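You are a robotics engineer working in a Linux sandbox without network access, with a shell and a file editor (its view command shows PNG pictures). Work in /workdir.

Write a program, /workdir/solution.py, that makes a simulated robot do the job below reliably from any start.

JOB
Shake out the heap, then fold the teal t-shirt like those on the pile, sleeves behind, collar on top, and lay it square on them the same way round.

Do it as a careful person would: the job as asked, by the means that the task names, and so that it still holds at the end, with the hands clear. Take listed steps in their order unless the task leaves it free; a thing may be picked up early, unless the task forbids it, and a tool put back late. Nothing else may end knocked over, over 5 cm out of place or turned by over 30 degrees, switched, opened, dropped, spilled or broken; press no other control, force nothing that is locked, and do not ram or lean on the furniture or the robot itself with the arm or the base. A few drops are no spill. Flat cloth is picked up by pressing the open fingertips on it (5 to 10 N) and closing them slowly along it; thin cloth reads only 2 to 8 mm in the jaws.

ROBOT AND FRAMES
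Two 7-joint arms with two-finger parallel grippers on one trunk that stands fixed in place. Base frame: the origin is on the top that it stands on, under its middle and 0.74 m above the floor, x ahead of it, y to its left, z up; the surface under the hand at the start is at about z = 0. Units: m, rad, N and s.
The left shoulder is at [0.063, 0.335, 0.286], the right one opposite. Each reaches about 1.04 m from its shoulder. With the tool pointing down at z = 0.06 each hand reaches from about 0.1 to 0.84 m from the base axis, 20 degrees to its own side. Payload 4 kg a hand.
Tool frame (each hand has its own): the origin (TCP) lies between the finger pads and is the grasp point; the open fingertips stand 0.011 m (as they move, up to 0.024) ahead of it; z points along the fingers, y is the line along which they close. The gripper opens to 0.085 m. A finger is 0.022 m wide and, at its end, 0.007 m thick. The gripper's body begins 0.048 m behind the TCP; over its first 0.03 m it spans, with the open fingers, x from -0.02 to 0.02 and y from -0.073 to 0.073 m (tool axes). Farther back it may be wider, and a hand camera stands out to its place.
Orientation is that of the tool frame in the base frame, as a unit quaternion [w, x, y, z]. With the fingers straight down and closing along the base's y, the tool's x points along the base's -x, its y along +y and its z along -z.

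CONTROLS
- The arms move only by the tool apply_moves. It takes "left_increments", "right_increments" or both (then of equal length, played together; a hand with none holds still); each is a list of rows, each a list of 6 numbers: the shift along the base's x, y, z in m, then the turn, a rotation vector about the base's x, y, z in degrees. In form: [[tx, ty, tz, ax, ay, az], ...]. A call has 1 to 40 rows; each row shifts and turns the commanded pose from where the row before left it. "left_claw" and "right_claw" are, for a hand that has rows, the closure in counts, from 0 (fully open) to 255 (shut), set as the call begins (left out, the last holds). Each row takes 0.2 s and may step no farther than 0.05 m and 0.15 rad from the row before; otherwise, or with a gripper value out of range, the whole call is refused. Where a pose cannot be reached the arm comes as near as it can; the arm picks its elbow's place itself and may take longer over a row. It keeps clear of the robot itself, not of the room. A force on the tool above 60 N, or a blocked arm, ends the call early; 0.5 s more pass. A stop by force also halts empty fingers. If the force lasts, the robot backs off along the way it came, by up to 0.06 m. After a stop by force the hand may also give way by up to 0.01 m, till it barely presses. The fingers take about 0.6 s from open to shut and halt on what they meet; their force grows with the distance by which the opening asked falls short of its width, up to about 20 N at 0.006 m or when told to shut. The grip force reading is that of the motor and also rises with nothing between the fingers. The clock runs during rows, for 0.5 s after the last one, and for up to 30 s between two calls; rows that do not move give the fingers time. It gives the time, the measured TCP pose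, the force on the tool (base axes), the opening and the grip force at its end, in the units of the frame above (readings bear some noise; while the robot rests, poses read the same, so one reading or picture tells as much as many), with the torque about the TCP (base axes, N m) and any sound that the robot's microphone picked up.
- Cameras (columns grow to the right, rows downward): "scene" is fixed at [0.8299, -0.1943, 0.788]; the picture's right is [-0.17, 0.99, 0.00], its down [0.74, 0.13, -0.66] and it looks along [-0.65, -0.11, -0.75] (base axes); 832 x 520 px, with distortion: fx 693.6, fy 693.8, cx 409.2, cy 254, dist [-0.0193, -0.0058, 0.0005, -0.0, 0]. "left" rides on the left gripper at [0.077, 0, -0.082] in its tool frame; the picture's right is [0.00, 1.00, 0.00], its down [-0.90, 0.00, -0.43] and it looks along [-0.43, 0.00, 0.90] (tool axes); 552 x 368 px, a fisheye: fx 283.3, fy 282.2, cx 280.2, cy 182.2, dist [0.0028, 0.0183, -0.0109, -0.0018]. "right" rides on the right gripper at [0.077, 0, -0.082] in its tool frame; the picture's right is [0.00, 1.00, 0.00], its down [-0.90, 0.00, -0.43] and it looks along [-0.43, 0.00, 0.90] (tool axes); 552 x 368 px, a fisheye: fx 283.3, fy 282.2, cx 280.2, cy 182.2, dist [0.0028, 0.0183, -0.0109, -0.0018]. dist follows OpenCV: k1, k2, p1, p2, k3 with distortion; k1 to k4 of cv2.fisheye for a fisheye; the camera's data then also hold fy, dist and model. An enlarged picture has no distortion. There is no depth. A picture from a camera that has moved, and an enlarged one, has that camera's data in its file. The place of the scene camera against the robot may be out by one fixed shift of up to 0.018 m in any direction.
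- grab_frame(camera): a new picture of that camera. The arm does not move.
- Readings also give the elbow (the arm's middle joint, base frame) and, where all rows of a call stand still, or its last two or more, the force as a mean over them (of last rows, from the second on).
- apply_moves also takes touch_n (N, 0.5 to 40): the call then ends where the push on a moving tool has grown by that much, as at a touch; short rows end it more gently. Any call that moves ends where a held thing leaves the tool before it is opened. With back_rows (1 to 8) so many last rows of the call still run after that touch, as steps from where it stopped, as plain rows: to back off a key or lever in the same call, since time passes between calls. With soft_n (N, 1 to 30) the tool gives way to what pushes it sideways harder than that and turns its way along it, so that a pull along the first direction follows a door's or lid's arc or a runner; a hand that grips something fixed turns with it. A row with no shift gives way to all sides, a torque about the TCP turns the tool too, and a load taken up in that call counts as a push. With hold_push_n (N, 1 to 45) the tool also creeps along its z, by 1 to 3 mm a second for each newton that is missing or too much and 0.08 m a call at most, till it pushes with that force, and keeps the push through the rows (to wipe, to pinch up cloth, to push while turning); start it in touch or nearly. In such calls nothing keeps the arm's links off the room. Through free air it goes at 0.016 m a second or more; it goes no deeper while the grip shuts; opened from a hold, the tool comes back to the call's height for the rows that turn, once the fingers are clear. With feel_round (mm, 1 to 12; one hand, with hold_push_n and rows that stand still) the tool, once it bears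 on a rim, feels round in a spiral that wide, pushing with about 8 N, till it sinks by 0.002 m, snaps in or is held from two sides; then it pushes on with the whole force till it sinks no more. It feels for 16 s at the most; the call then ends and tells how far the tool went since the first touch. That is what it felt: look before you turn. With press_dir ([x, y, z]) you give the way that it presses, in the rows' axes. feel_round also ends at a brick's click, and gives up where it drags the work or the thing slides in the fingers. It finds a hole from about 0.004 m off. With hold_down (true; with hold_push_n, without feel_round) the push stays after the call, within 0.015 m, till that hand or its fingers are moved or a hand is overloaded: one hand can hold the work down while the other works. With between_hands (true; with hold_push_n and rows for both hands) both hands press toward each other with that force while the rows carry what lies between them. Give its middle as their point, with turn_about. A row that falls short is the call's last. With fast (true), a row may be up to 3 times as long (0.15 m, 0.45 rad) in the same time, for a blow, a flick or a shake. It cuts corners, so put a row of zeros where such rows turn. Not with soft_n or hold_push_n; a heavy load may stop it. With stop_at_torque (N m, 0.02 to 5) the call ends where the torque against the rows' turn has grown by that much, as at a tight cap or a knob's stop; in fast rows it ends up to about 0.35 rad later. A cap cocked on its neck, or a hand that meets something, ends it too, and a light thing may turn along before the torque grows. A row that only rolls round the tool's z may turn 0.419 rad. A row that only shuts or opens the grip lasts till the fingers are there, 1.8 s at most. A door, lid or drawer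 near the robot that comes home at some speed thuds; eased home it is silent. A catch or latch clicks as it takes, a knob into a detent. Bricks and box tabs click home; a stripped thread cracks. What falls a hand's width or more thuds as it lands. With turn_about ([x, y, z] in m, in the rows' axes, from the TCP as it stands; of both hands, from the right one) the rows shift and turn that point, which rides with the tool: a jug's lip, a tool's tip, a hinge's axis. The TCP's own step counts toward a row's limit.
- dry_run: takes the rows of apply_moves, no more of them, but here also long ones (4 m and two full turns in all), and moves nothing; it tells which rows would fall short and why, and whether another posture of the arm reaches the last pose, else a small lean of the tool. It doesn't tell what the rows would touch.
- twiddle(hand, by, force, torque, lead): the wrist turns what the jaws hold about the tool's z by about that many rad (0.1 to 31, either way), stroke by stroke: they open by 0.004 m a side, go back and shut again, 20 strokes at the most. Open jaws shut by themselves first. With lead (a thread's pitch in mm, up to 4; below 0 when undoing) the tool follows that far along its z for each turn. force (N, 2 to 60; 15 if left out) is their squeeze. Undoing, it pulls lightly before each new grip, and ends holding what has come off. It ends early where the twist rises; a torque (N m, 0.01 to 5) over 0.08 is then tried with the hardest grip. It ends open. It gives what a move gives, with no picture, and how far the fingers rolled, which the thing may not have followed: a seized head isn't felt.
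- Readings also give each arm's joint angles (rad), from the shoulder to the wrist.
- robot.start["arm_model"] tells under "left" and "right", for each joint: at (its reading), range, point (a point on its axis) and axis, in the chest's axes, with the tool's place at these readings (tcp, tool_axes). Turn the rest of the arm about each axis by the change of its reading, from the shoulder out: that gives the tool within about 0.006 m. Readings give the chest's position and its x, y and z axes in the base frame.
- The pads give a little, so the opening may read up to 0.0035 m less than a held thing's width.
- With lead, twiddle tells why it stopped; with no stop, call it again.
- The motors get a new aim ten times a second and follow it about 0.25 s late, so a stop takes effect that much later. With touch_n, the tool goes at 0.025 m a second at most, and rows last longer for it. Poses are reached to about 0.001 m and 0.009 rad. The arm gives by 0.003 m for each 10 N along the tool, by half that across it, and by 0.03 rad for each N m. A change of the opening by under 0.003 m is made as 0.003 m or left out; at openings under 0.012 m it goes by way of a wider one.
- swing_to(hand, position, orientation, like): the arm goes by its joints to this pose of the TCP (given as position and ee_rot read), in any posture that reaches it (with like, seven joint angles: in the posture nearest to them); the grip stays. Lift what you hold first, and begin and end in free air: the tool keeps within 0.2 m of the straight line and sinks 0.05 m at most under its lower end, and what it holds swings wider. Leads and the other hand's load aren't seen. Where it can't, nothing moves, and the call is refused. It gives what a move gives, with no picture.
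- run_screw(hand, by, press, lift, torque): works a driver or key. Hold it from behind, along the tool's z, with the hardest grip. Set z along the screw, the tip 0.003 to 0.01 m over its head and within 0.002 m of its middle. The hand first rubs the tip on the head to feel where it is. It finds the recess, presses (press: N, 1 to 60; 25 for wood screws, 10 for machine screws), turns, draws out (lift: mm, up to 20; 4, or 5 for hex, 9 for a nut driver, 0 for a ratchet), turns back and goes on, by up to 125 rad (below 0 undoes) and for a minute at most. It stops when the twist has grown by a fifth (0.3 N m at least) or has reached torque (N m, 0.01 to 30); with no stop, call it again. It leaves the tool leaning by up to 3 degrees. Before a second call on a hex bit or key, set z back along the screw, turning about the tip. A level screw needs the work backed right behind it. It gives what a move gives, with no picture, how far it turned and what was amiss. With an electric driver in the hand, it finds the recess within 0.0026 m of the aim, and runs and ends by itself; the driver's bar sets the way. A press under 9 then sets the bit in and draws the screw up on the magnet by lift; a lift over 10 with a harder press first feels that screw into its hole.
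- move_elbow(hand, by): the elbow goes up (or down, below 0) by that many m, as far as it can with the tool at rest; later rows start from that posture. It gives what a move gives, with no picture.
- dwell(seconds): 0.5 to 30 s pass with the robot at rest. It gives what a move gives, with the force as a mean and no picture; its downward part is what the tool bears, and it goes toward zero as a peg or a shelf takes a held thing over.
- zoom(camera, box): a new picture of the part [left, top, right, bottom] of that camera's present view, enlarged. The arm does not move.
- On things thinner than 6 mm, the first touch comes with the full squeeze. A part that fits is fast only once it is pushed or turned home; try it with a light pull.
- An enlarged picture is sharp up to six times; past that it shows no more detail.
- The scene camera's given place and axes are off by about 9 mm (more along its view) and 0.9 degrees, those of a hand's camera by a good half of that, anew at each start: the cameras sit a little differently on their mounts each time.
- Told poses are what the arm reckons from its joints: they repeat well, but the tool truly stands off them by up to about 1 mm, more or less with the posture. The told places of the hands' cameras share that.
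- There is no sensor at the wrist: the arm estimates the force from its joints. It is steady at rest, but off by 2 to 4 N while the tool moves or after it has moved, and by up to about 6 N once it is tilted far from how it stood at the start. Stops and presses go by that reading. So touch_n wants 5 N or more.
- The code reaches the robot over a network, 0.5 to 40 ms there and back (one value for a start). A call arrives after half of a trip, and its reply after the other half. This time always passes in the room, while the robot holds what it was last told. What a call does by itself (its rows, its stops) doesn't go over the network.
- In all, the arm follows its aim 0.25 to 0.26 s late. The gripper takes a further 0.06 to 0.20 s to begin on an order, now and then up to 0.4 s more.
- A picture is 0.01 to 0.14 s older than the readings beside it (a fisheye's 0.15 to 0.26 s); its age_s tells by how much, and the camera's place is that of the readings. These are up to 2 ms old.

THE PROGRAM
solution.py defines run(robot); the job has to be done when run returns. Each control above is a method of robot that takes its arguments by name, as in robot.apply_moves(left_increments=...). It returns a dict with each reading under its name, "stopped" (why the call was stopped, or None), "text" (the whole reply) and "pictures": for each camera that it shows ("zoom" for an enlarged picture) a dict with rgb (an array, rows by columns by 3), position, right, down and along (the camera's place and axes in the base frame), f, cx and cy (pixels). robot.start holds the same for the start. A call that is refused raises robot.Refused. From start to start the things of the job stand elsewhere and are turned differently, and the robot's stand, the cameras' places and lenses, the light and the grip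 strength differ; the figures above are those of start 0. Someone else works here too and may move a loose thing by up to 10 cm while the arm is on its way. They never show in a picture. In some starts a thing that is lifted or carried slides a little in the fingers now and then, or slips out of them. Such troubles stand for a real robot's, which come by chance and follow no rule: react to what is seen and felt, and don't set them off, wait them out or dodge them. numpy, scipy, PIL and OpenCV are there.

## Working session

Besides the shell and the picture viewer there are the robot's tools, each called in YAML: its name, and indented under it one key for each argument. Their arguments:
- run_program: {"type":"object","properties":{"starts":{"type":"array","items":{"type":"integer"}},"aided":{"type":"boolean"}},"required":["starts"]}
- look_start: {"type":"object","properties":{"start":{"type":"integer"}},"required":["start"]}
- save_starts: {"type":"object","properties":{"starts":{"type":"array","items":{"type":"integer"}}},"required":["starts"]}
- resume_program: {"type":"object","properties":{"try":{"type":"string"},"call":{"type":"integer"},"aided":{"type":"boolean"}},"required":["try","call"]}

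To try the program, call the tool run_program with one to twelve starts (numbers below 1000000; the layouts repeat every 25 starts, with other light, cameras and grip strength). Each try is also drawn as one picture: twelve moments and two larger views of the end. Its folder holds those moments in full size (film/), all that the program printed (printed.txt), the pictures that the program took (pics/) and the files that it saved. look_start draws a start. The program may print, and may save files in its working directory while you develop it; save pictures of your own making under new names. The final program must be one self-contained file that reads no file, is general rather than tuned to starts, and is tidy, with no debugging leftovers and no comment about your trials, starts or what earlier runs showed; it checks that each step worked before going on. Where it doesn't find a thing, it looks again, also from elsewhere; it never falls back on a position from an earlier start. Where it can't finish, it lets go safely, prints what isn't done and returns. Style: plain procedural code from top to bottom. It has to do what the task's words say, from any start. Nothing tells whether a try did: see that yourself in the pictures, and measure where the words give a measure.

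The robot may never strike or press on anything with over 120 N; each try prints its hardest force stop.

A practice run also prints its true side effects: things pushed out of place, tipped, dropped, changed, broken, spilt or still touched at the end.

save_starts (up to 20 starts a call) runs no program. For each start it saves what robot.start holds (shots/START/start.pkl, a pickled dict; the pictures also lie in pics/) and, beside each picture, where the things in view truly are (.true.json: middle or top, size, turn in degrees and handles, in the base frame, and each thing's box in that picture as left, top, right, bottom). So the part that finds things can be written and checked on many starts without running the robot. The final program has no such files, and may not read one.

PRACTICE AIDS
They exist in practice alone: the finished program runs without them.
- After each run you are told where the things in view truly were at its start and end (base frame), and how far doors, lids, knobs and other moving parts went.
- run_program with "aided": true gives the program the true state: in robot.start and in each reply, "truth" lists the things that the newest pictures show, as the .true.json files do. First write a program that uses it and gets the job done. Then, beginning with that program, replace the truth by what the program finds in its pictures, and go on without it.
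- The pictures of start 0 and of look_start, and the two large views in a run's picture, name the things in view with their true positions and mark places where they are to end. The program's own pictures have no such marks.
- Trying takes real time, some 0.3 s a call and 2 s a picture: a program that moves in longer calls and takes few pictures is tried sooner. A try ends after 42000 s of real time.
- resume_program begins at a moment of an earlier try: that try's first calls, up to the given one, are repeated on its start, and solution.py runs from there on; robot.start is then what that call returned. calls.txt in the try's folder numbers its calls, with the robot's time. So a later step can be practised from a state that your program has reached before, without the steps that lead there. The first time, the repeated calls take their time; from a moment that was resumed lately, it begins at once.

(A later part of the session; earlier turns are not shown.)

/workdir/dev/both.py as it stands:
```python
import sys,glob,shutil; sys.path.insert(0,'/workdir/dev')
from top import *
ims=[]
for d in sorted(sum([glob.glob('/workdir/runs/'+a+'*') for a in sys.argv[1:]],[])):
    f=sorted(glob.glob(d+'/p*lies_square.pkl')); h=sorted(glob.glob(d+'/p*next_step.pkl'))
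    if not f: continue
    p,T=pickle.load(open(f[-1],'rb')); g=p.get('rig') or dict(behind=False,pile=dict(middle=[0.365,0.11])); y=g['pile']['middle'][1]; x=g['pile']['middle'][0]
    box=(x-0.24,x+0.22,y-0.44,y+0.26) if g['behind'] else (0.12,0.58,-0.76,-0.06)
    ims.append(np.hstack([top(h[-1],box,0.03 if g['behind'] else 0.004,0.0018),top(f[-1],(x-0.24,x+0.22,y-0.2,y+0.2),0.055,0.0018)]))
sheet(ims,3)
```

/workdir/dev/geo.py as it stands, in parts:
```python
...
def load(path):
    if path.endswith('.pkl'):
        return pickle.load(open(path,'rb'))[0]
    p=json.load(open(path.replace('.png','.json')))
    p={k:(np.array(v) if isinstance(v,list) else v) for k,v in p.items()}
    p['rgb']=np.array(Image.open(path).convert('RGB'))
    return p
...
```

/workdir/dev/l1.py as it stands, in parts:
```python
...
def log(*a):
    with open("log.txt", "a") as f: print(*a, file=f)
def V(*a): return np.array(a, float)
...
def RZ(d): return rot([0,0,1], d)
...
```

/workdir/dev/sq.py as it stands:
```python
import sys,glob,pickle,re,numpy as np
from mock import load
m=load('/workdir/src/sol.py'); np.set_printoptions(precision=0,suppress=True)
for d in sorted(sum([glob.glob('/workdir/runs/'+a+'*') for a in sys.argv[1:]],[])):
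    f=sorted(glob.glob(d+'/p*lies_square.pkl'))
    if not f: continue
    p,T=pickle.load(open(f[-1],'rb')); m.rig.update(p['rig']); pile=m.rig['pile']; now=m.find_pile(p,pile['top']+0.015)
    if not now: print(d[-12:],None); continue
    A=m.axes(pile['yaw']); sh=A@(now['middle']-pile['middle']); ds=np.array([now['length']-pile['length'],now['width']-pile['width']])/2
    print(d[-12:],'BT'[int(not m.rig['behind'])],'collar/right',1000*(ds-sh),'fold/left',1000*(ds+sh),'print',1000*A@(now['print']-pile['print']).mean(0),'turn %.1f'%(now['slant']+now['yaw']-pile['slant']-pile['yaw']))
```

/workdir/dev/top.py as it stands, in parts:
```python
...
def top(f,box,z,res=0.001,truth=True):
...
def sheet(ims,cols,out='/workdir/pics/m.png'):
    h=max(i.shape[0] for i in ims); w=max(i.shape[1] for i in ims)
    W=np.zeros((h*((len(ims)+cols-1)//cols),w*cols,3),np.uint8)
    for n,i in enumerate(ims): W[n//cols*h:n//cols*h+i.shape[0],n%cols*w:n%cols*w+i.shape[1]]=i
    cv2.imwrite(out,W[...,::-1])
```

run_program:
  starts: [1000,1001,1002,1003,1004,1005,1006,1007,1008,1009,1010,1018]

```text
start 1000: the program ran to its end; ended at 200 s after 103 calls; force stops 0; side effects: none; picture: runs/028_start1000/film.png
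truly, at the start (base frame, m): teal t-shirt middle [0.36, -0.294, 0.041], its own corners (two of the hem, then the upper outer ends) [[0.347, -0.199, 0.009], [0.382, -0.302, 0.001], [0.253, -0.208, 0.008], [0.424, -0.218, 0.001]], the middle of its top edge [0.325, -0.4, 0.004], 12% lying open; folded teal t-shirt middle [0.367, 0.128, 0.029], turned 93.0 degrees; folded teal t-shirt middle [0.352, 0.12, 0.009], turned 90.0 degrees
truly, at the end (base frame, m): teal t-shirt middle [0.384, 0.137, 0.052], its own corners (two of the hem, then the upper outer ends) [[0.234, 0.128, 0.041], [0.246, 0.193, 0.048], [0.34, 0.128, 0.055], [0.34, 0.173, 0.04]], the middle of its top edge [0.199, 0.12, 0.041], 28% lying open; folded teal t-shirt middle [0.367, 0.128, 0.029], turned 93.0 degrees
The shirt lies folded on the pile.

start 1001: the program ran to its end; ended at 195 s after 102 calls; force stops 0; side effects: none; picture: runs/028_start1001/film.png
truly, at the start (base frame, m): teal t-shirt middle [0.36, -0.294, 0.041], its own corners (two of the hem, then the upper outer ends) [[0.347, -0.199, 0.009], [0.382, -0.302, 0.001], [0.253, -0.208, 0.008], [0.424, -0.218, 0.001]], the middle of its top edge [0.325, -0.4, 0.004], 12% lying open; folded teal t-shirt middle [0.361, 0.111, 0.029], turned 91.0 degrees; folded teal t-shirt middle [0.344, 0.106, 0.009], turned 88.0 degrees
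truly, at the end (base frame, m): teal t-shirt middle [0.38, 0.107, 0.051], its own corners (two of the hem, then the upper outer ends) [[0.251, 0.115, 0.041], [0.233, 0.185, 0.048], [0.337, 0.051, 0.05], [0.332, 0.16, 0.04]], the middle of its top edge [0.196, 0.113, 0.041], 28% lying open; folded teal t-shirt middle [0.361, 0.111, 0.029], turned 91.0 degrees
The shirt lies folded on the pile.

start 1002: the program ran to its end; ended at 213 s after 110 calls; force stops 0; side effects: none; picture: runs/028_start1002/film.png
truly, at the start (base frame, m): teal t-shirt middle [-0.188, 0.038, 0.041], its own corners (two of the hem, then the upper outer ends) [[-0.246, -0.038, 0.009], [-0.198, 0.06, 0.001], [-0.173, -0.099, 0.008], [-0.287, 0.03, 0.001]], the middle of its top edge [-0.088, 0.089, 0.004], 12% lying open
truly, at the end (base frame, m): teal t-shirt middle [-0.527, -0.259, 0.05], its own corners (two of the hem, then the upper outer ends) [[-0.347, -0.319, 0.048], [-0.466, -0.36, 0.041], [-0.478, -0.26, 0.04], [-0.504, -0.329, 0.048]], the middle of its top edge [-0.393, -0.395, 0.043], 30% lying open; folded teal t-shirt middle [-0.508, -0.271, 0.029], turned -135.0 degrees; folded teal t-shirt middle [-0.493, -0.281, 0.009], turned -137.0 degrees
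The shirt lies folded on the pile.

start 1003: the program ran to its end; ended at 218 s after 110 calls; force stops 0; side effects: none; picture: runs/028_start1003/film.png
truly, at the start (base frame, m): teal t-shirt middle [-0.188, 0.038, 0.041], its own corners (two of the hem, then the upper outer ends) [[-0.246, -0.038, 0.009], [-0.198, 0.06, 0.001], [-0.173, -0.099, 0.008], [-0.287, 0.03, 0.001]], the middle of its top edge [-0.088, 0.089, 0.004], 12% lying open
truly, at the end (base frame, m): teal t-shirt middle [-0.547, -0.275, 0.051], its own corners (two of the hem, then the upper outer ends) [[-0.394, -0.332, 0.041], [-0.476, -0.38, 0.041], [-0.498, -0.275, 0.04], [-0.509, -0.332, 0.048]], the middle of its top edge [-0.411, -0.406, 0.041], 29% lying open; folded teal t-shirt middle [-0.526, -0.289, 0.029], turned -133.0 degrees; folded teal t-shirt middle [-0.51, -0.295, 0.009], turned -135.0 degrees
The shirt lies folded on the pile.

start 1004: the program ran to its end; ended at 200 s after 103 calls; force stops 0; side effects: none; picture: runs/028_start1004/film.png
truly, at the start (base frame, m): teal t-shirt middle [0.36, -0.294, 0.041], its own corners (two of the hem, then the upper outer ends) [[0.347, -0.199, 0.009], [0.382, -0.302, 0.001], [0.253, -0.208, 0.008], [0.424, -0.218, 0.001]], the middle of its top edge [0.325, -0.4, 0.004], 12% lying open; folded teal t-shirt middle [0.366, 0.117, 0.029], turned 91.0 degrees; folded teal t-shirt middle [0.349, 0.112, 0.009], turned 89.0 degrees
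truly, at the end (base frame, m): teal t-shirt middle [0.384, 0.114, 0.05], its own corners (two of the hem, then the upper outer ends) [[0.278, 0.13, 0.048], [0.23, 0.207, 0.051], [0.343, 0.065, 0.05], [0.319, 0.157, 0.04]], the middle of its top edge [0.197, 0.12, 0.041], 30% lying open; folded teal t-shirt middle [0.366, 0.117, 0.029], turned 91.0 degrees
The shirt lies folded on the pile.

start 1005: the program ran to its end; ended at 207 s after 116 calls; force stops 0; side effects: none; picture: runs/028_start1005/film.png
truly, at the start (base frame, m): teal t-shirt middle [0.36, -0.294, 0.041], its own corners (two of the hem, then the upper outer ends) [[0.347, -0.199, 0.009], [0.382, -0.302, 0.001], [0.253, -0.208, 0.008], [0.424, -0.218, 0.001]], the middle of its top edge [0.325, -0.4, 0.004], 12% lying open; folded teal t-shirt middle [0.37, 0.116, 0.029], turned 91.0 degrees; folded teal t-shirt middle [0.353, 0.112, 0.009], turned 88.0 degrees
truly, at the end (base frame, m): teal t-shirt middle [0.382, 0.117, 0.05], its own corners (two of the hem, then the upper outer ends) [[0.263, 0.112, 0.046], [0.25, 0.198, 0.05], [0.34, 0.07, 0.048], [0.324, 0.162, 0.04]], the middle of its top edge [0.192, 0.115, 0.042], 29% lying open; folded teal t-shirt middle [0.37, 0.116, 0.029], turned 91.0 degrees
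A step failed: the fingers got no hold
The shirt lies folded on the pile.

start 1006: the program ran to its end; ended at 207 s after 112 calls; force stops 0; side effects: none; picture: runs/028_start1006/film.png
truly, at the start (base frame, m): teal t-shirt middle [-0.188, 0.038, 0.041], its own corners (two of the hem, then the upper outer ends) [[-0.246, -0.038, 0.009], [-0.198, 0.06, 0.001], [-0.173, -0.099, 0.008], [-0.287, 0.03, 0.001]], the middle of its top edge [-0.088, 0.089, 0.004], 12% lying open
truly, at the end (base frame, m): teal t-shirt middle [-0.517, -0.26, 0.051], its own corners (two of the hem, then the upper outer ends) [[-0.348, -0.338, 0.041], [-0.437, -0.378, 0.044], [-0.485, -0.278, 0.04], [-0.507, -0.325, 0.048]], the middle of its top edge [-0.384, -0.381, 0.044], 28% lying open; folded teal t-shirt middle [-0.499, -0.269, 0.029], turned -134.0 degrees; folded teal t-shirt middle [-0.484, -0.278, 0.009], turned -137.0 degrees
The shirt lies folded on the pile.

start 1007: the program ran to its end; ended at 330 s after 173 calls; force stops 0; side effects: staff tee is still touched; picture: runs/028_start1007/film.png
truly, at the start (base frame, m): teal t-shirt middle [0.36, -0.294, 0.041], its own corners (two of the hem, then the upper outer ends) [[0.347, -0.199, 0.009], [0.382, -0.302, 0.001], [0.253, -0.208, 0.008], [0.424, -0.218, 0.001]], the middle of its top edge [0.325, -0.4, 0.004], 12% lying open; folded teal t-shirt middle [0.364, 0.131, 0.029], turned 92.0 degrees; folded teal t-shirt middle [0.347, 0.126, 0.009], turned 89.0 degrees
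truly, at the end (base frame, m): teal t-shirt middle [0.382, -0.09, 0.225], its own corners (two of the hem, then the upper outer ends) [[0.325, -0.223, 0.001], [0.428, -0.033, 0.092], [0.365, -0.044, 0.593], [0.355, -0.137, 0.001]], the middle of its top edge [0.464, -0.014, 0.282], 9% lying open; folded teal t-shirt middle [0.347, 0.126, 0.009], turned 89.0 degrees; folded teal t-shirt middle [0.364, 0.131, 0.029], turned 92.0 degrees
A step failed: the fingers got no hold
A step failed: the fingers got no hold
dev time limit

start 1008: the program ran to its end; ended at 193 s after 104 calls; force stops 0; side effects: none; picture: runs/028_start1008/film.png
truly, at the start (base frame, m): teal t-shirt middle [0.36, -0.294, 0.041], its own corners (two of the hem, then the upper outer ends) [[0.347, -0.199, 0.009], [0.382, -0.302, 0.001], [0.253, -0.208, 0.008], [0.424, -0.218, 0.001]], the middle of its top edge [0.325, -0.4, 0.004], 12% lying open; folded teal t-shirt middle [0.366, 0.119, 0.029], turned 90.0 degrees; folded teal t-shirt middle [0.349, 0.115, 0.009], turned 88.0 degrees
truly, at the end (base frame, m): teal t-shirt middle [0.383, 0.116, 0.051], its own corners (two of the hem, then the upper outer ends) [[0.253, 0.117, 0.041], [0.246, 0.182, 0.049], [0.333, 0.067, 0.055], [0.34, 0.156, 0.04]], the middle of its top edge [0.196, 0.112, 0.041], 29% lying open; folded teal t-shirt middle [0.366, 0.119, 0.029], turned 90.0 degrees
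The shirt lies folded on the pile.

start 1009: the program ran to its end; ended at 195 s after 103 calls; force stops 0; side effects: none; picture: runs/028_start1009/film.png
truly, at the start (base frame, m): teal t-shirt middle [0.36, -0.294, 0.041], its own corners (two of the hem, then the upper outer ends) [[0.347, -0.199, 0.009], [0.382, -0.302, 0.001], [0.253, -0.208, 0.008], [0.424, -0.218, 0.001]], the middle of its top edge [0.325, -0.4, 0.004], 12% lying open; folded teal t-shirt middle [0.369, 0.116, 0.029], turned 91.0 degrees; folded teal t-shirt middle [0.352, 0.111, 0.009], turned 88.0 degrees
truly, at the end (base frame, m): teal t-shirt middle [0.382, 0.116, 0.051], its own corners (two of the hem, then the upper outer ends) [[0.261, 0.131, 0.041], [0.262, 0.207, 0.052], [0.335, 0.067, 0.055], [0.333, 0.161, 0.04]], the middle of its top edge [0.198, 0.119, 0.041], 29% lying open; folded teal t-shirt middle [0.369, 0.116, 0.029], turned 91.0 degrees
The shirt lies folded on the pile.

start 1010: the program ran to its end; ended at 194 s after 103 calls; force stops 0; side effects: none; picture: runs/028_start1010/film.png
truly, at the start (base frame, m): teal t-shirt middle [0.36, -0.294, 0.041], its own corners (two of the hem, then the upper outer ends) [[0.347, -0.199, 0.009], [0.382, -0.302, 0.001], [0.253, -0.208, 0.008], [0.424, -0.218, 0.001]], the middle of its top edge [0.325, -0.4, 0.004], 12% lying open; folded teal t-shirt middle [0.37, 0.115, 0.029], turned 91.0 degrees; folded teal t-shirt middle [0.353, 0.109, 0.009], turned 89.0 degrees
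truly, at the end (base frame, m): teal t-shirt middle [0.388, 0.117, 0.051], its own corners (two of the hem, then the upper outer ends) [[0.276, 0.128, 0.048], [0.245, 0.186, 0.05], [0.34, 0.063, 0.051], [0.326, 0.152, 0.04]], the middle of its top edge [0.198, 0.12, 0.041], 29% lying open; folded teal t-shirt middle [0.37, 0.115, 0.029], turned 91.0 degrees
The shirt lies folded on the pile.

start 1018: the program ran to its end; ended at 333 s after 163 calls; force stops 0; side effects: staff tee is still touched; picture: runs/028_start1018/film.png
truly, at the start (base frame, m): teal t-shirt middle [-0.188, 0.038, 0.041], its own corners (two of the hem, then the upper outer ends) [[-0.246, -0.038, 0.009], [-0.198, 0.06, 0.001], [-0.173, -0.099, 0.008], [-0.287, 0.03, 0.001]], the middle of its top edge [-0.088, 0.089, 0.004], 12% lying open
truly, at the end (base frame, m): teal t-shirt middle [-0.368, 0.165, 0.458], its own corners (two of the hem, then the upper outer ends) [[-0.458, -0.039, 0.368], [-0.422, -0.042, 0.481], [-0.393, 0.252, 0.205], [-0.284, 0.246, 0.354]], the middle of its top edge [-0.26, 0.43, 0.501], 14% lying open
A step failed: stopped in row 13 (left hand): the held thing left the tool; the commanded pose is now the measured one
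A step failed: the fingers got no hold
dev time limit
```

```bash
cd /workdir; python3 dev/both.py 028; python3 dev/sq.py 028; for s in 1005 1007 1018; do echo == $s; grep -n "PRINT\|!!\|->" runs/028_start$s/log.txt | grep -v "find_pile\|true_up\|table_edge" | cut -c1-200; done
```

```text
28_start1000 T collar/right [ 2. -4.] fold/left [4. 8.] print [6. 3.] turn 2.1
28_start1001 T collar/right [2. 5.] fold/left [ 3. -1.] print [ 4. -7.] turn -0.2
28_start1002 B collar/right [2. 6.] fold/left [12. 14.] print [12.  2.] turn -1.5
28_start1003 B collar/right [-3.  3.] fold/left [14. 12.] print [12.  2.] turn -2.2
28_start1004 T collar/right [ 7. 10.] fold/left [7. 4.] print [-2. -5.] turn -1.8
28_start1005 T collar/right [15.  4.] fold/left [3. 8.] print [-7.  1.] turn -0.7
28_start1006 B collar/right [-2.  3.] fold/left [ 3. 10.] print [17. -0.] turn 0.3
28_start1008 T collar/right [7. 8.] fold/left [9. 1.] print [-1. -4.] turn 0.0
28_start1009 T collar/right [11.  2.] fold/left [1. 6.] print [-11.  -2.] turn 0.5
28_start1010 T collar/right [16. -2.] fold/left [7. 5.] print [-8.  0.] turn -1.9
== 1005
30:  -> find_tip [0.23, -0.222]
31:  -> grip_on_tip [0.2494, -0.2337, 130]
50:  -> grip_on_tip [0.4152, -0.1993, 100]
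60:  -> take_lowest_corner 0.6753
69:  -> find_shoulders {'right': [0.4986, -0.4449, -77.0701], 'left': [0.2364, -0.1422, -20.0678]}
78:   !! stopped stopped in row 2 (left hand): the held thing left the tool; the commanded pose is now the measured one
82:PRINT A step failed: the fingers got no hold
87:  -> find_shoulders {'right': [0.5028, -0.4455, -74.4184], 'left': [0.26, -0.1307, -21.2667]}
107:  -> find_half_fold {'fold': [0.5225, -0.4108], 'yaw': -1.9245, 'length': 0.3653, 'skew': -0.028}
134:  -> lies_square True
138:PRINT The shirt lies folded on the pile.
== 1007
30:  -> find_tip [0.23, -0.222]
31:  -> grip_on_tip [0.2498, -0.2328, 130]
50:  -> grip_on_tip [0.4305, -0.1724, 110]
60:  -> take_lowest_corner 0.6465
69:  -> find_shoulders {'right': [0.502, -0.438, -79.1132], 'left': [0.2378, -0.1358, -19.6088]}
79:   !! stopped stopped in row 2 (left hand): the held thing left the tool; the commanded pose is now the measured one
83:PRINT A step failed: the fingers got no hold
88:  -> find_shoulders {'right': [0.4966, -0.4412, -73.6512], 'left': [0.2557, -0.125, -22.6164]}
96:   !! stopped stopped in row 2 (left hand): the held thing left the tool; the commanded pose is now the measured one
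100:PRINT A step failed: the fingers got no hold
105:  -> find_tip [0.532, -0.622]
106:  -> grip_on_tip [0.4892, -0.5825, 0]
138:  -> grip_on_tip [0.356, -0.1859, 70]
148:  -> take_lowest_corner 0.6703
157:  -> find_shoulders None
158:  -> find_tip [0.414, -0.696]
159:  -> grip_on_tip [0.3977, -0.6818, 130]
193:  -> grip_on_tip [0.3482, -0.2063, 60]
202:PRINT dev time limit
== 1018
41:  -> find_tip [0.232, -0.23]
42:  -> grip_on_tip [0.2517, -0.2406, 130]
64:  -> grip_on_tip [0.4644, -0.0786, 80]
76:  -> take_lowest_corner 0.5633
79:   !! stopped stopped in row 13 (left hand): the held thing left the tool; the commanded pose is now the measured one
80:PRINT A step failed: stopped in row 13 (left hand): the held thing left the tool; the commanded pose is now the measured one
88:  -> grip_on_tip [0.4072, -0.0612, 10]
100:  -> take_lowest_corner 0.6554
109:  -> find_shoulders None
110:  -> find_tip [0.374, -0.504]
111:  -> grip_on_tip [0.3537, -0.5042, 90]
149:  -> grip_on_tip [0.3755, -0.1299, 80]
162:PRINT A step failed: the fingers got no hold
174:  -> grip_on_tip [0.3853, -0.0599, 20]
185:  -> take_lowest_corner 0.4829
187:PRINT dev time limit
```

View /workdir/pics/m.png

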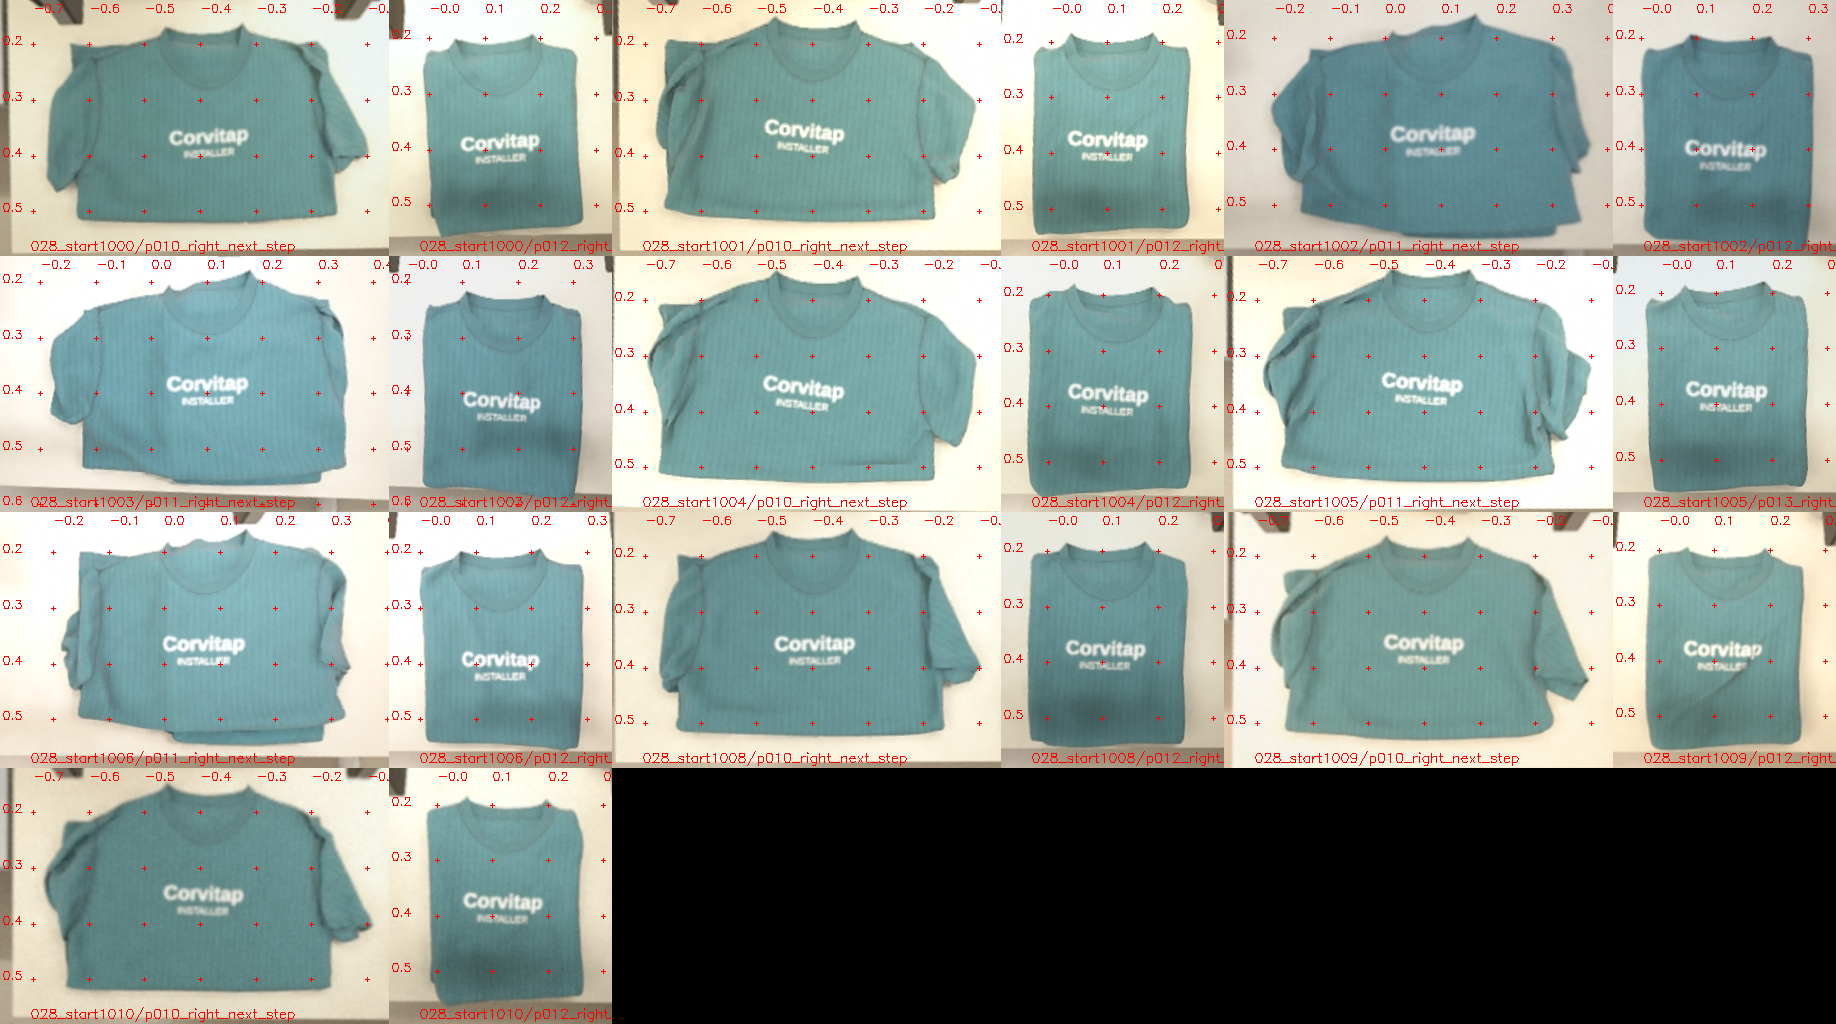

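```bash
cd /workdir; sed -n 69,100p runs/028_start1005/log.txt | sed 's/ q\[[^]]*\]//g' | cut -c1-200; echo; sed -n 69,104p runs/028_start1007/log.txt | sed 's/ q\[[^]]*\]//g' | cut -c1-200
```

```text
  -> find_shoulders {'right': [0.4986, -0.4449, -77.0701], 'left': [0.2364, -0.1422, -20.0678]}
[1356s t=106.5 c58]  pinch<fold_in_half | l [ 0.236 -0.142  0.153] F[ 0  1 -2] g30.8/0 | r [ 0.498 -0.445  0.153] F[ 0 -1  2] g30.8/0
[1357s t=108.8 c59] swing_to swing<swing_to_point | l [ 0.237 -0.142  0.154] F[-2  0  0] g31.3/0 | r [ 0.498 -0.445  0.154] F[ 0 -2  2] g30.8/0
[1365s t=110.0 c60]  pinch<fold_in_half | l [ 0.236 -0.142  0.036] F[ 0  0 -1] g30.8/0 | r [ 0.498 -0.444  0.036] F[ 0 -1  2] g30.8/0
[1379s t=111.0 c61]  pinch<fold_in_half | l [ 0.237 -0.143  0.025] F[0 2 6] g31.3/0 | r [ 0.499 -0.444  0.025] F[-1  0 11] g31.5/1
[1400s t=112.2 c62]  pinch<fold_in_half | l [ 0.236 -0.144  0.026] F[-2 -1  6] g15.6/0 | r [ 0.498 -0.445  0.026] F[-1 -1 11] g16.1/1
[1553s t=117.7 c63]  pinch<fold_in_half | l [ 0.236 -0.144  0.026] F[-2  0  5] g6.0/2 | r [ 0.499 -0.444  0.027] F[-1  0 10] g7.6/3
[1580s t=118.3 c64]  set_jaws<pinch | l [ 0.236 -0.144  0.026] F[-2  0  5] g6.0/3 | r [ 0.499 -0.444  0.027] F[-1  0 10] g7.6/3
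[1615s t=119.3 c65]  pinch<fold_in_half | l [ 0.236 -0.142  0.073] F[-1 -2 -1] g0.0/15 | r [ 0.498 -0.444  0.073] F[ 0 -2  1] g3.2/19
   !! stopped stopped in row 2 (left hand): the held thing left the tool; the commanded pose is now the measured one
[1643s t=120.2 c66]  pinch<fold_in_half | l [ 0.236 -0.143  0.033] F[1 0 0] g0.0/15 | r [ 0.498 -0.445  0.033] F[-1 -1  3] g3.2/18
[1671s t=121.3 c67]  set_jaws<let_go | l [ 0.236 -0.143  0.033] F[1 0 0] g40.0/0 | r [ 0.498 -0.445  0.033] F[-1 -1  3] g40.5/0
[1690s t=122.5 c68]  let_go<pinch | l [ 0.236 -0.142  0.174] F[-1  0 -1] g40.0/0 | r [ 0.498 -0.445  0.174] F[ 1 -1  1] g40.0/0
PRINT A step failed: the fingers got no hold
[1691s t=124.4 c69]  look_down<next_step | l [0.38  0.101 0.325] F[-1  1 -2] g85.1/0 | r [ 0.429 -0.39   0.484] F[1 0 0] g85.1/0
[1693s t=125.4 c70] dwell wait<look_down | l [0.38  0.1   0.324] F[-1  1 -2] g85.1/0 | r [ 0.429 -0.39   0.484] F[0 0 0] g85.1/0
   p010_right_next_step call 71
  -> find_pile {'middle': [0.3751, 0.105], 'yaw': -0.0, 'length': 0.3459, 'width': 0.2903, 'top': 0.0362, 'print': [[0.3886, 0.0794], [0.3902, 0.1554]], 'slant': 88.7525, 'near': -0.0456}
  -> find_shoulders {'right': [0.5028, -0.4455, -74.4184], 'left': [0.26, -0.1307, -21.2667]}
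[1695s t=128.1 c72]  pinch<fold_in_half | l [ 0.26  -0.13   0.155] F[-2  0 -4] g31.5/0 | r [ 0.503 -0.445  0.154] F[1 0 2] g30.8/0
[1707s t=129.4 c73]  pinch<fold_in_half | l [ 0.261 -0.13   0.037] F[ 0  0 -1] g31.5/0 | r [ 0.503 -0.445  0.035] F[ 0 -2  2] g30.8/0
[1731s t=130.3 c74]  pinch<fold_in_half | l [ 0.26  -0.131  0.025] F[-1  0  5] g31.5/0 | r [ 0.504 -0.446  0.025] F[-1 -1 10] g31.5/1
[1772s t=131.5 c75]  pinch<fold_in_half | l [ 0.26  -0.132  0.026] F[-1 -2  4] g16.1/1 | r [ 0.503 -0.446  0.026] F[-2 -1 10] g16.1/1
[1949s t=137.0 c76]  pinch<fold_in_half | l [ 0.261 -0.131  0.026] F[-1 -1  4] g4.8/3 | r [ 0.503 -0.446  0.026] F[-2  0  9] g6.9/2
[1972s t=137.7 c77]  set_jaws<pinch | l [ 0.261 -0.131  0.026] F[-1 -1  4] g4.8/2 | r [ 0.503 -0.446  0.026] F[-2  0  9] g6.9/3
[2026s t=139.8 c78]  pinch<fold_in_half | l [ 0.26  -0.13   0.073] F[-2 -1  0] g2.3/21 | r [ 0.502 -0.446  0.073] F[ 0 -2  2] g3.2/22
[2100s t=143.2 c79]  fold_in_half<next_step | l [ 0.222 -0.168  0.649] F[-1 -1 -4] g2.3/22 | r [ 0.218 -0.57   0.65 ] F[-2 -2  0] g3.2/22
[2127s t=145.2 c80] dwell wait<fold_in_half | l [ 0.223 -0.167  0.649] F[-1 -1 -4] g2.3/22 | r [ 0.218 -0.569  0.649] F[-2 -2  0] g3.2/22
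[2177s t=149.1 c81]  fold_in_half<next_step | l [ 0.568 -0.182  0.356] F[-2  0 -1] g2.3/22 | r [ 0.567 -0.599  0.357] F[ 2 -1  2] g3.2/22
[2273s t=152.9 c82]  fold_in_half<next_step | l [ 0.229 -0.185  0.035] F[ 0 -1 -1] g2.3/22 | r [ 0.229 -0.595  0.033] F[ 2 -1  4] g3.2/22
[2304s t=154.0 c83]  set_jaws<fold_in_half | l [ 0.229 -0.185  0.034] F[-1 -1 -1] g35.7/0 | r [ 0.229 -0.595  0.034] F[ 2 -2  3] g35.2/0
[2325s t=155.1 c84]  fold_in_half<next_step | l [ 0.197 -0.185  0.043] F[ 0  0 -2] g35.7/0 | r [ 0.194 -0.595  0.041] F[ 2 -2  3] g35.2/0

  -> find_shoulders {'right': [0.502, -0.438, -79.1132], 'left': [0.2378, -0.1358, -19.6088]}
[1458s t=111.5 c58]  pinch<fold_in_half | l [ 0.237 -0.136  0.153] F[0 0 0] g31.2/0 | r [ 0.501 -0.438  0.154] F[0 0 0] g31.2/0
[1459s t=113.2 c59] swing_to swing<swing_to_point | l [ 0.238 -0.137  0.153] F[0 0 0] g31.2/0 | r [ 0.502 -0.438  0.154] F[-2 -2 -1] g31.2/0
[1461s t=116.2 c60] swing_to swing<swing_to_point | l [ 0.238 -0.136  0.153] F[ 0  0 -1] g31.2/0 | r [ 0.502 -0.437  0.154] F[-2 -2 -1] g31.2/0
[1469s t=117.3 c61]  pinch<fold_in_half | l [ 0.238 -0.136  0.036] F[-1  1  1] g31.2/0 | r [ 0.502 -0.438  0.036] F[0 0 0] g31.2/0
[1491s t=118.3 c62]  pinch<fold_in_half | l [ 0.238 -0.137  0.025] F[0 1 7] g31.2/1 | r [ 0.502 -0.437  0.025] F[-2  2  6] g31.5/1
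[1532s t=119.5 c63]  pinch<fold_in_half | l [ 0.238 -0.138  0.027] F[ 0 -1  8] g16.0/2 | r [ 0.502 -0.438  0.026] F[-2 -2  6] g16.0/1
[1740s t=125.0 c64]  pinch<fold_in_half | l [ 0.238 -0.138  0.027] F[-1  0  8] g6.0/4 | r [ 0.502 -0.438  0.026] F[-1  0  7] g4.7/3
[1766s t=125.7 c65]  set_jaws<pinch | l [ 0.238 -0.138  0.027] F[-1  0  8] g6.0/4 | r [ 0.502 -0.438  0.026] F[-1  0  7] g4.7/3
[1799s t=126.7 c66]  pinch<fold_in_half | l [ 0.238 -0.136  0.073] F[1 0 0] g0.0/19 | r [ 0.502 -0.437  0.073] F[0 0 0] g2.5/25
   !! stopped stopped in row 2 (left hand): the held thing left the tool; the commanded pose is now the measured one
[1826s t=127.7 c67]  pinch<fold_in_half | l [ 0.238 -0.136  0.033] F[ 0 -1  0] g0.0/20 | r [ 0.502 -0.438  0.033] F[0 0 0] g2.5/25
[1853s t=128.8 c68]  set_jaws<let_go | l [ 0.238 -0.136  0.033] F[ 0 -1 -1] g40.0/0 | r [ 0.502 -0.438  0.033] F[0 0 0] g40.5/0
[1874s t=130.1 c69]  let_go<pinch | l [ 0.237 -0.136  0.175] F[ 0 -1  0] g40.0/0 | r [ 0.502 -0.439  0.174] F[-1  0 -1] g40.5/0
PRINT A step failed: the fingers got no hold
[1876s t=132.8 c70]  look_down<next_step | l [0.38  0.1   0.325] F[-1  1 -1] g85.3/0 | r [ 0.429 -0.391  0.483] F[ 0 -1  0] g85.3/0
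[1877s t=133.9 c71] dwell wait<look_down | l [0.38  0.1   0.324] F[-1  1 -1] g85.3/0 | r [ 0.429 -0.391  0.483] F[-1 -1  0] g85.3/0
   p010_right_next_step call 72
  -> find_pile {'middle': [0.371, 0.12], 'yaw': 0.6442, 'length': 0.3445, 'width': 0.293, 'top': 0.0366, 'print': [[0.3844, 0.0966], [0.3843, 0.1722]], 'slant': 89.4311, 'near': -0.028}
  -> find_shoulders {'right': [0.4966, -0.4412, -73.6512], 'left': [0.2557, -0.125, -22.6164]}
[1880s t=136.7 c73]  pinch<fold_in_half | l [ 0.256 -0.125  0.154] F[1 0 0] g30.7/0 | r [ 0.497 -0.441  0.154] F[-1  0  0] g30.7/0
[1887s t=137.8 c74]  pinch<fold_in_half | l [ 0.256 -0.125  0.036] F[-1  0  1] g30.7/0 | r [ 0.497 -0.441  0.036] F[-1 -1  1] g30.7/0
[1911s t=138.7 c75]  pinch<fold_in_half | l [ 0.256 -0.126  0.025] F[-2  1  8] g31.2/0 | r [ 0.497 -0.441  0.025] F[-1  0  8] g31.2/1
[1947s t=139.9 c76]  pinch<fold_in_half | l [ 0.256 -0.128  0.026] F[-2 -1  7] g16.0/2 | r [ 0.496 -0.442  0.026] F[-3  0  6] g15.2/2
[2108s t=145.5 c77]  pinch<fold_in_half | l [ 0.256 -0.127  0.026] F[-2 -2  6] g6.5/2 | r [ 0.497 -0.442  0.026] F[-2  0  6] g2.5/25
[2121s t=146.2 c78]  set_jaws<pinch | l [ 0.256 -0.127  0.026] F[-2 -2  6] g6.5/2 | r [ 0.497 -0.442  0.026] F[-2  0  6] g2.5/24
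[2138s t=147.1 c79]  pinch<fold_in_half | l [ 0.256 -0.125  0.073] F[0 1 0] g0.0/16 | r [ 0.496 -0.442  0.074] F[-1  0  0] g2.5/25
   !! stopped stopped in row 2 (left hand): the held thing left the tool; the commanded pose is now the measured one
[2153s t=148.0 c80]  pinch<fold_in_half | l [ 0.255 -0.124  0.032] F[-1  0  0] g0.0/16 | r [ 0.497 -0.441  0.033] F[-1 -1  2] g2.5/25
[2176s t=149.5 c81]  set_jaws<let_go | l [ 0.256 -0.125  0.033] F[-1 -1  0] g40.0/0 | r [ 0.497 -0.441  0.033] F[-1 -2  2] g40.5/0
[2191s t=150.7 c82]  let_go<pinch | l [ 0.255 -0.125  0.174] F[ 0 -1  1] g40.0/0 | r [ 0.496 -0.441  0.174] F[-2  0 -1] g40.5/0
PRINT A step failed: the fingers got no hold
[2192s t=153.3 c83]  look_down<next_step | l [0.379 0.1   0.324] F[ 0 -2  0] g85.3/0 | r [ 0.43  -0.39   0.483] F[-1 -1  0] g85.3/0
[2193s t=154.3 c84] dwell wait<look_down | l [0.379 0.1   0.324] F[ 0 -2  0] g85.3/0 | r [ 0.43  -0.39   0.483] F[-1 -1  0] g85.3/0
   p011_right_next_step call 85
  -> find_pile {'middle': [0.3711, 0.1196], 'yaw': 1.0148, 'length': 0.3438, 'width': 0.2934, 'top': 0.0366, 'print': [[0.3844, 0.096], [0.3847, 0.1723]], 'slant': 88.801, 'near': -0.0286}
```

```bash
cd /workdir; cat dev/lg.sh; cat dev/top.py; ls runs/028_start1007/*.pkl; dev/lg.sh 028_start1007 | tail -1
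```

```text
#!/bin/bash
# compact log
grep -v "new keys" /workdir/runs/$1/log.txt | awk '{k=$0; sub(/^\[[^]]*\]/,"",k); gsub(/F\[[^]]*\]/,"",k); if (k!=p) print; p=k}' | sed -e 's/F\[[^]]*\] //g' -e 's/  */ /g' | cut -c1-${2:-260}
import sys,pickle
sys.path.insert(0,'/workdir/dev')
from l1 import *
def top(f,box,z,res=0.001,truth=True):
    p,T=pickle.load(open(f,'rb'))
    im=ortho(p,*box,z=z,res=res)
    im=np.ascontiguousarray(np.clip(255*(im/255.)**0.75,0,255).astype(np.uint8))
    px=lambda q:(int(round((q[1]-box[2])/res)),int(round((q[0]-box[0])/res)))
    for x in np.arange(np.ceil(box[0]*10)/10,box[1],0.1):
        cv2.putText(im,'%.1f'%x,(2,px((x,0))[1]),0,0.4,(255,0,0))
        for y in np.arange(np.ceil(box[2]*10)/10,box[3],0.1):
            cv2.drawMarker(im,px((x,y)),(255,0,0),cv2.MARKER_CROSS,5); cv2.putText(im,'%.1f'%y,(px((0,y))[0],12),0,0.4,(255,0,0))
    for t in (T or []) if truth else []:
        if 'own_corners' in t:
            for i,q in enumerate(t['own_corners']+[t['neck']]): cv2.putText(im,'hhssn'[i],px(q),0,0.5,(255,255,0)); cv2.circle(im,px(q),2,(255,255,0),-1)
        elif t['centre'][2]>0.02:
            R=RZ(t['yaw'])[:2,:2]
            c=[px(V(*t['centre'][:2])+R@V(a*t['size'][0]/2,b*t['size'][1]/2)) for a,b in((1,1),(1,-1),(-1,-1),(-1,1))]
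            cv2.polylines(im,[np.array(c)],True,(255,0,255))
    cv2.putText(im,'/'.join(f.split('/')[-2:])[:-4],(30,im.shape[0]-6),0,0.45,(255,0,0))
    return im
def sheet(ims,cols,out='/workdir/pics/m.png'):
    h=max(i.shape[0] for i in ims); w=max(i.shape[1] for i in ims)
    W=np.zeros((h*((len(ims)+cols-1)//cols),w*cols,3),np.uint8)
    for n,i in enumerate(ims): W[n//cols*h:n//cols*h+i.shape[0],n%cols*w:n%cols*w+i.shape[1]]=i
    cv2.imwrite(out,W[...,::-1])
runs/028_start1007/p001_right_measure_pile.pkl
runs/028_start1007/p002_right_run.pkl
runs/028_start1007/p003_right_run.pkl
runs/028_start1007/p004_right_run.pkl
runs/028_start1007/p005_right_run.pkl
runs/028_start1007/p006_right_survey.pkl
runs/028_start1007/p007_right_look_at_heap.pkl
runs/028_start1007/p008_right_shake_out.pkl
runs/028_start1007/p009_right_next_step.pkl
runs/028_start1007/p010_right_next_step.pkl
runs/028_start1007/p011_right_next_step.pkl
runs/028_start1007/p012_right_shake_out.pkl
runs/028_start1007/p013_right_next_step.pkl
runs/028_start1007/p014_right_shake_out.pkl
runs/028_start1007/trace.pkl
mount [-0.003 0. -0. -0.002 0.008 0.002]
```

View /workdir/pics/m.png

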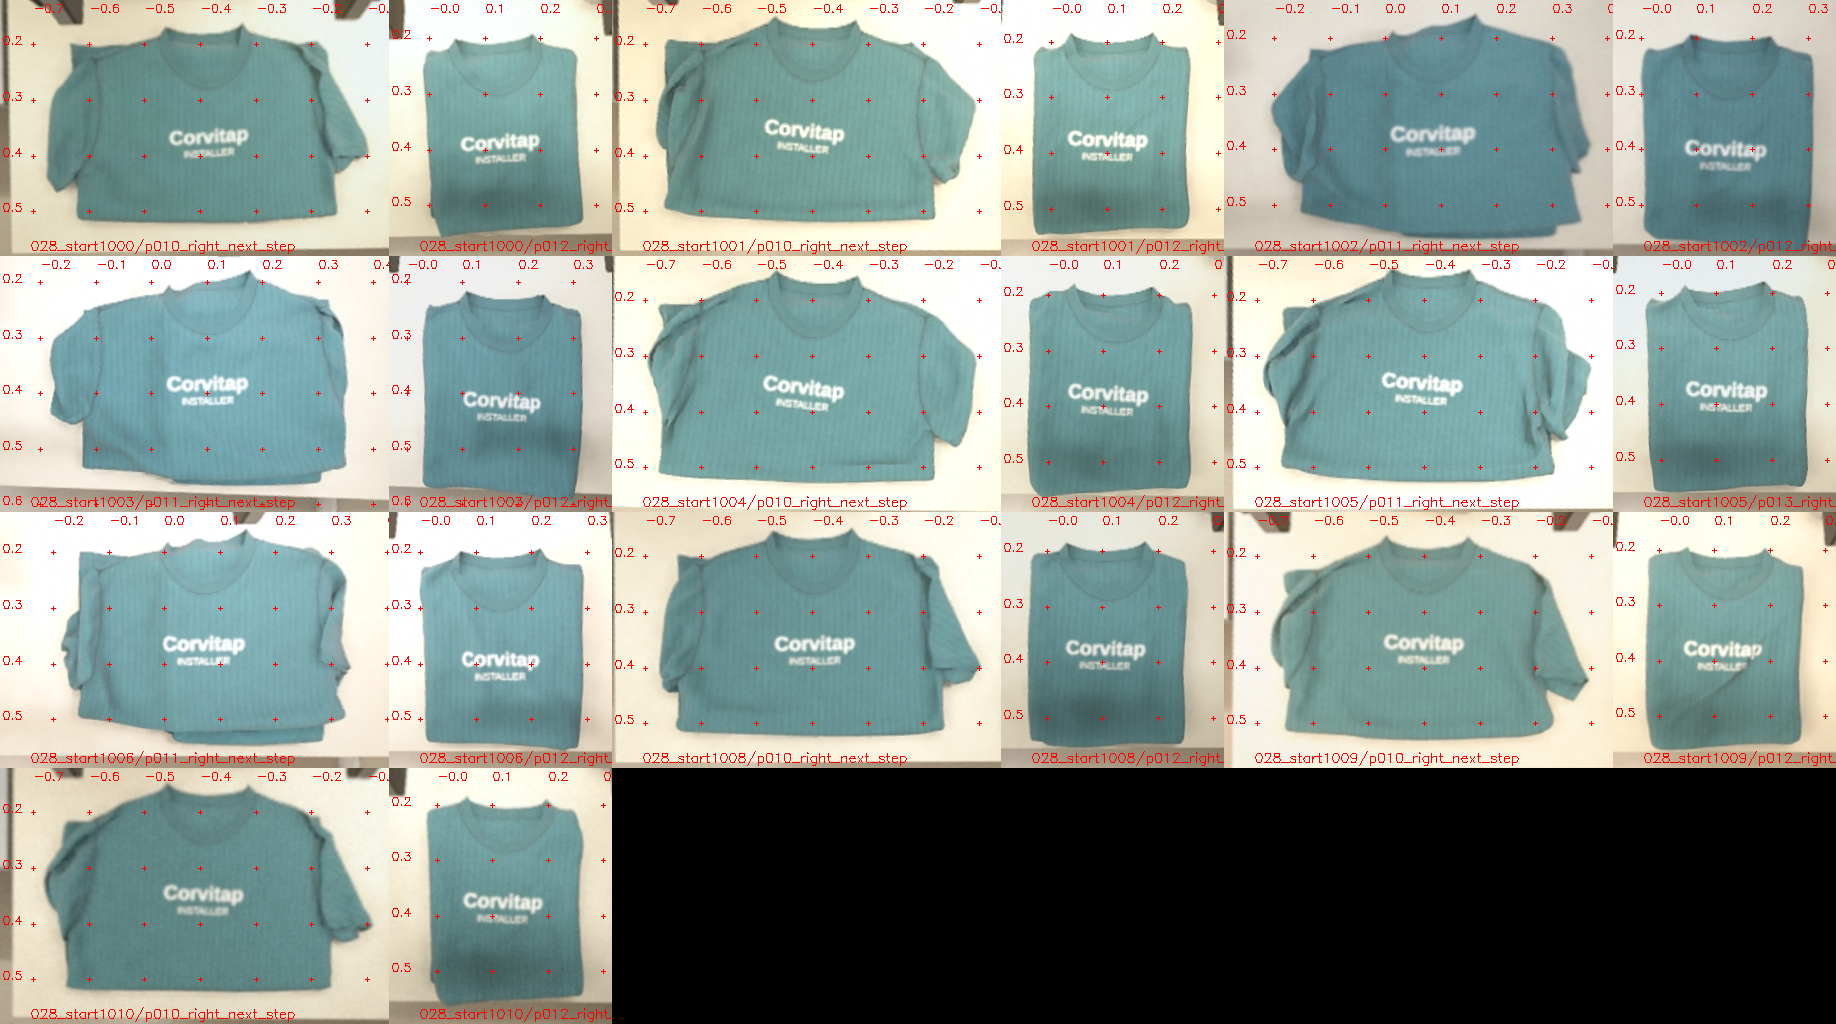

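```bash
cd /workdir/dev; cat > spots.py <<'E'
"""spread views with the shoulder pinches drawn in"""
import sys,glob,re; sys.path.insert(0,'/workdir/dev')
from top import *
ims=[]; res=float(sys.argv[1]); cols=int(sys.argv[2])
for d in sorted(sum([glob.glob('/workdir/runs/'+a+'*') for a in sys.argv[3:]],[])):
    last=None
    for line in open(d+'/log.txt'):
        m=re.match(r'\s+(p\d+_\S+) call',line)
        if m: last=m.group(1)
        if '-> find_shoulders' in line:
            s=eval(line.split('find_shoulders')[1]); f=f'{d}/{last}.pkl'; p,_=pickle.load(open(f,'rb'))
            box=(0.0,0.66,-0.8,0.04)
            im=top(f,box,0.004,res); px=lambda q:(int(round((q[1]-box[2])/res)),int(round((q[0]-box[0])/res)))
            for h,(x,y,yaw) in (s or {}).items():
                R=RZ(yaw)[:2,:2]
                for side in (1,-1):
                    c=[px(V(x,y)+R@V(a*0.011,side*(0.0155+b))) for a,b in((1,0),(1,0.007),(-1,0.007),(-1,0))]
                    cv2.polylines(im,[np.array(c)],True,(255,0,255))
            ims.append(im)
sheet(ims,cols)
E
python3 spots.py 0.0014 3 028_start1005 028_start1007
```

```text
(no output)
```

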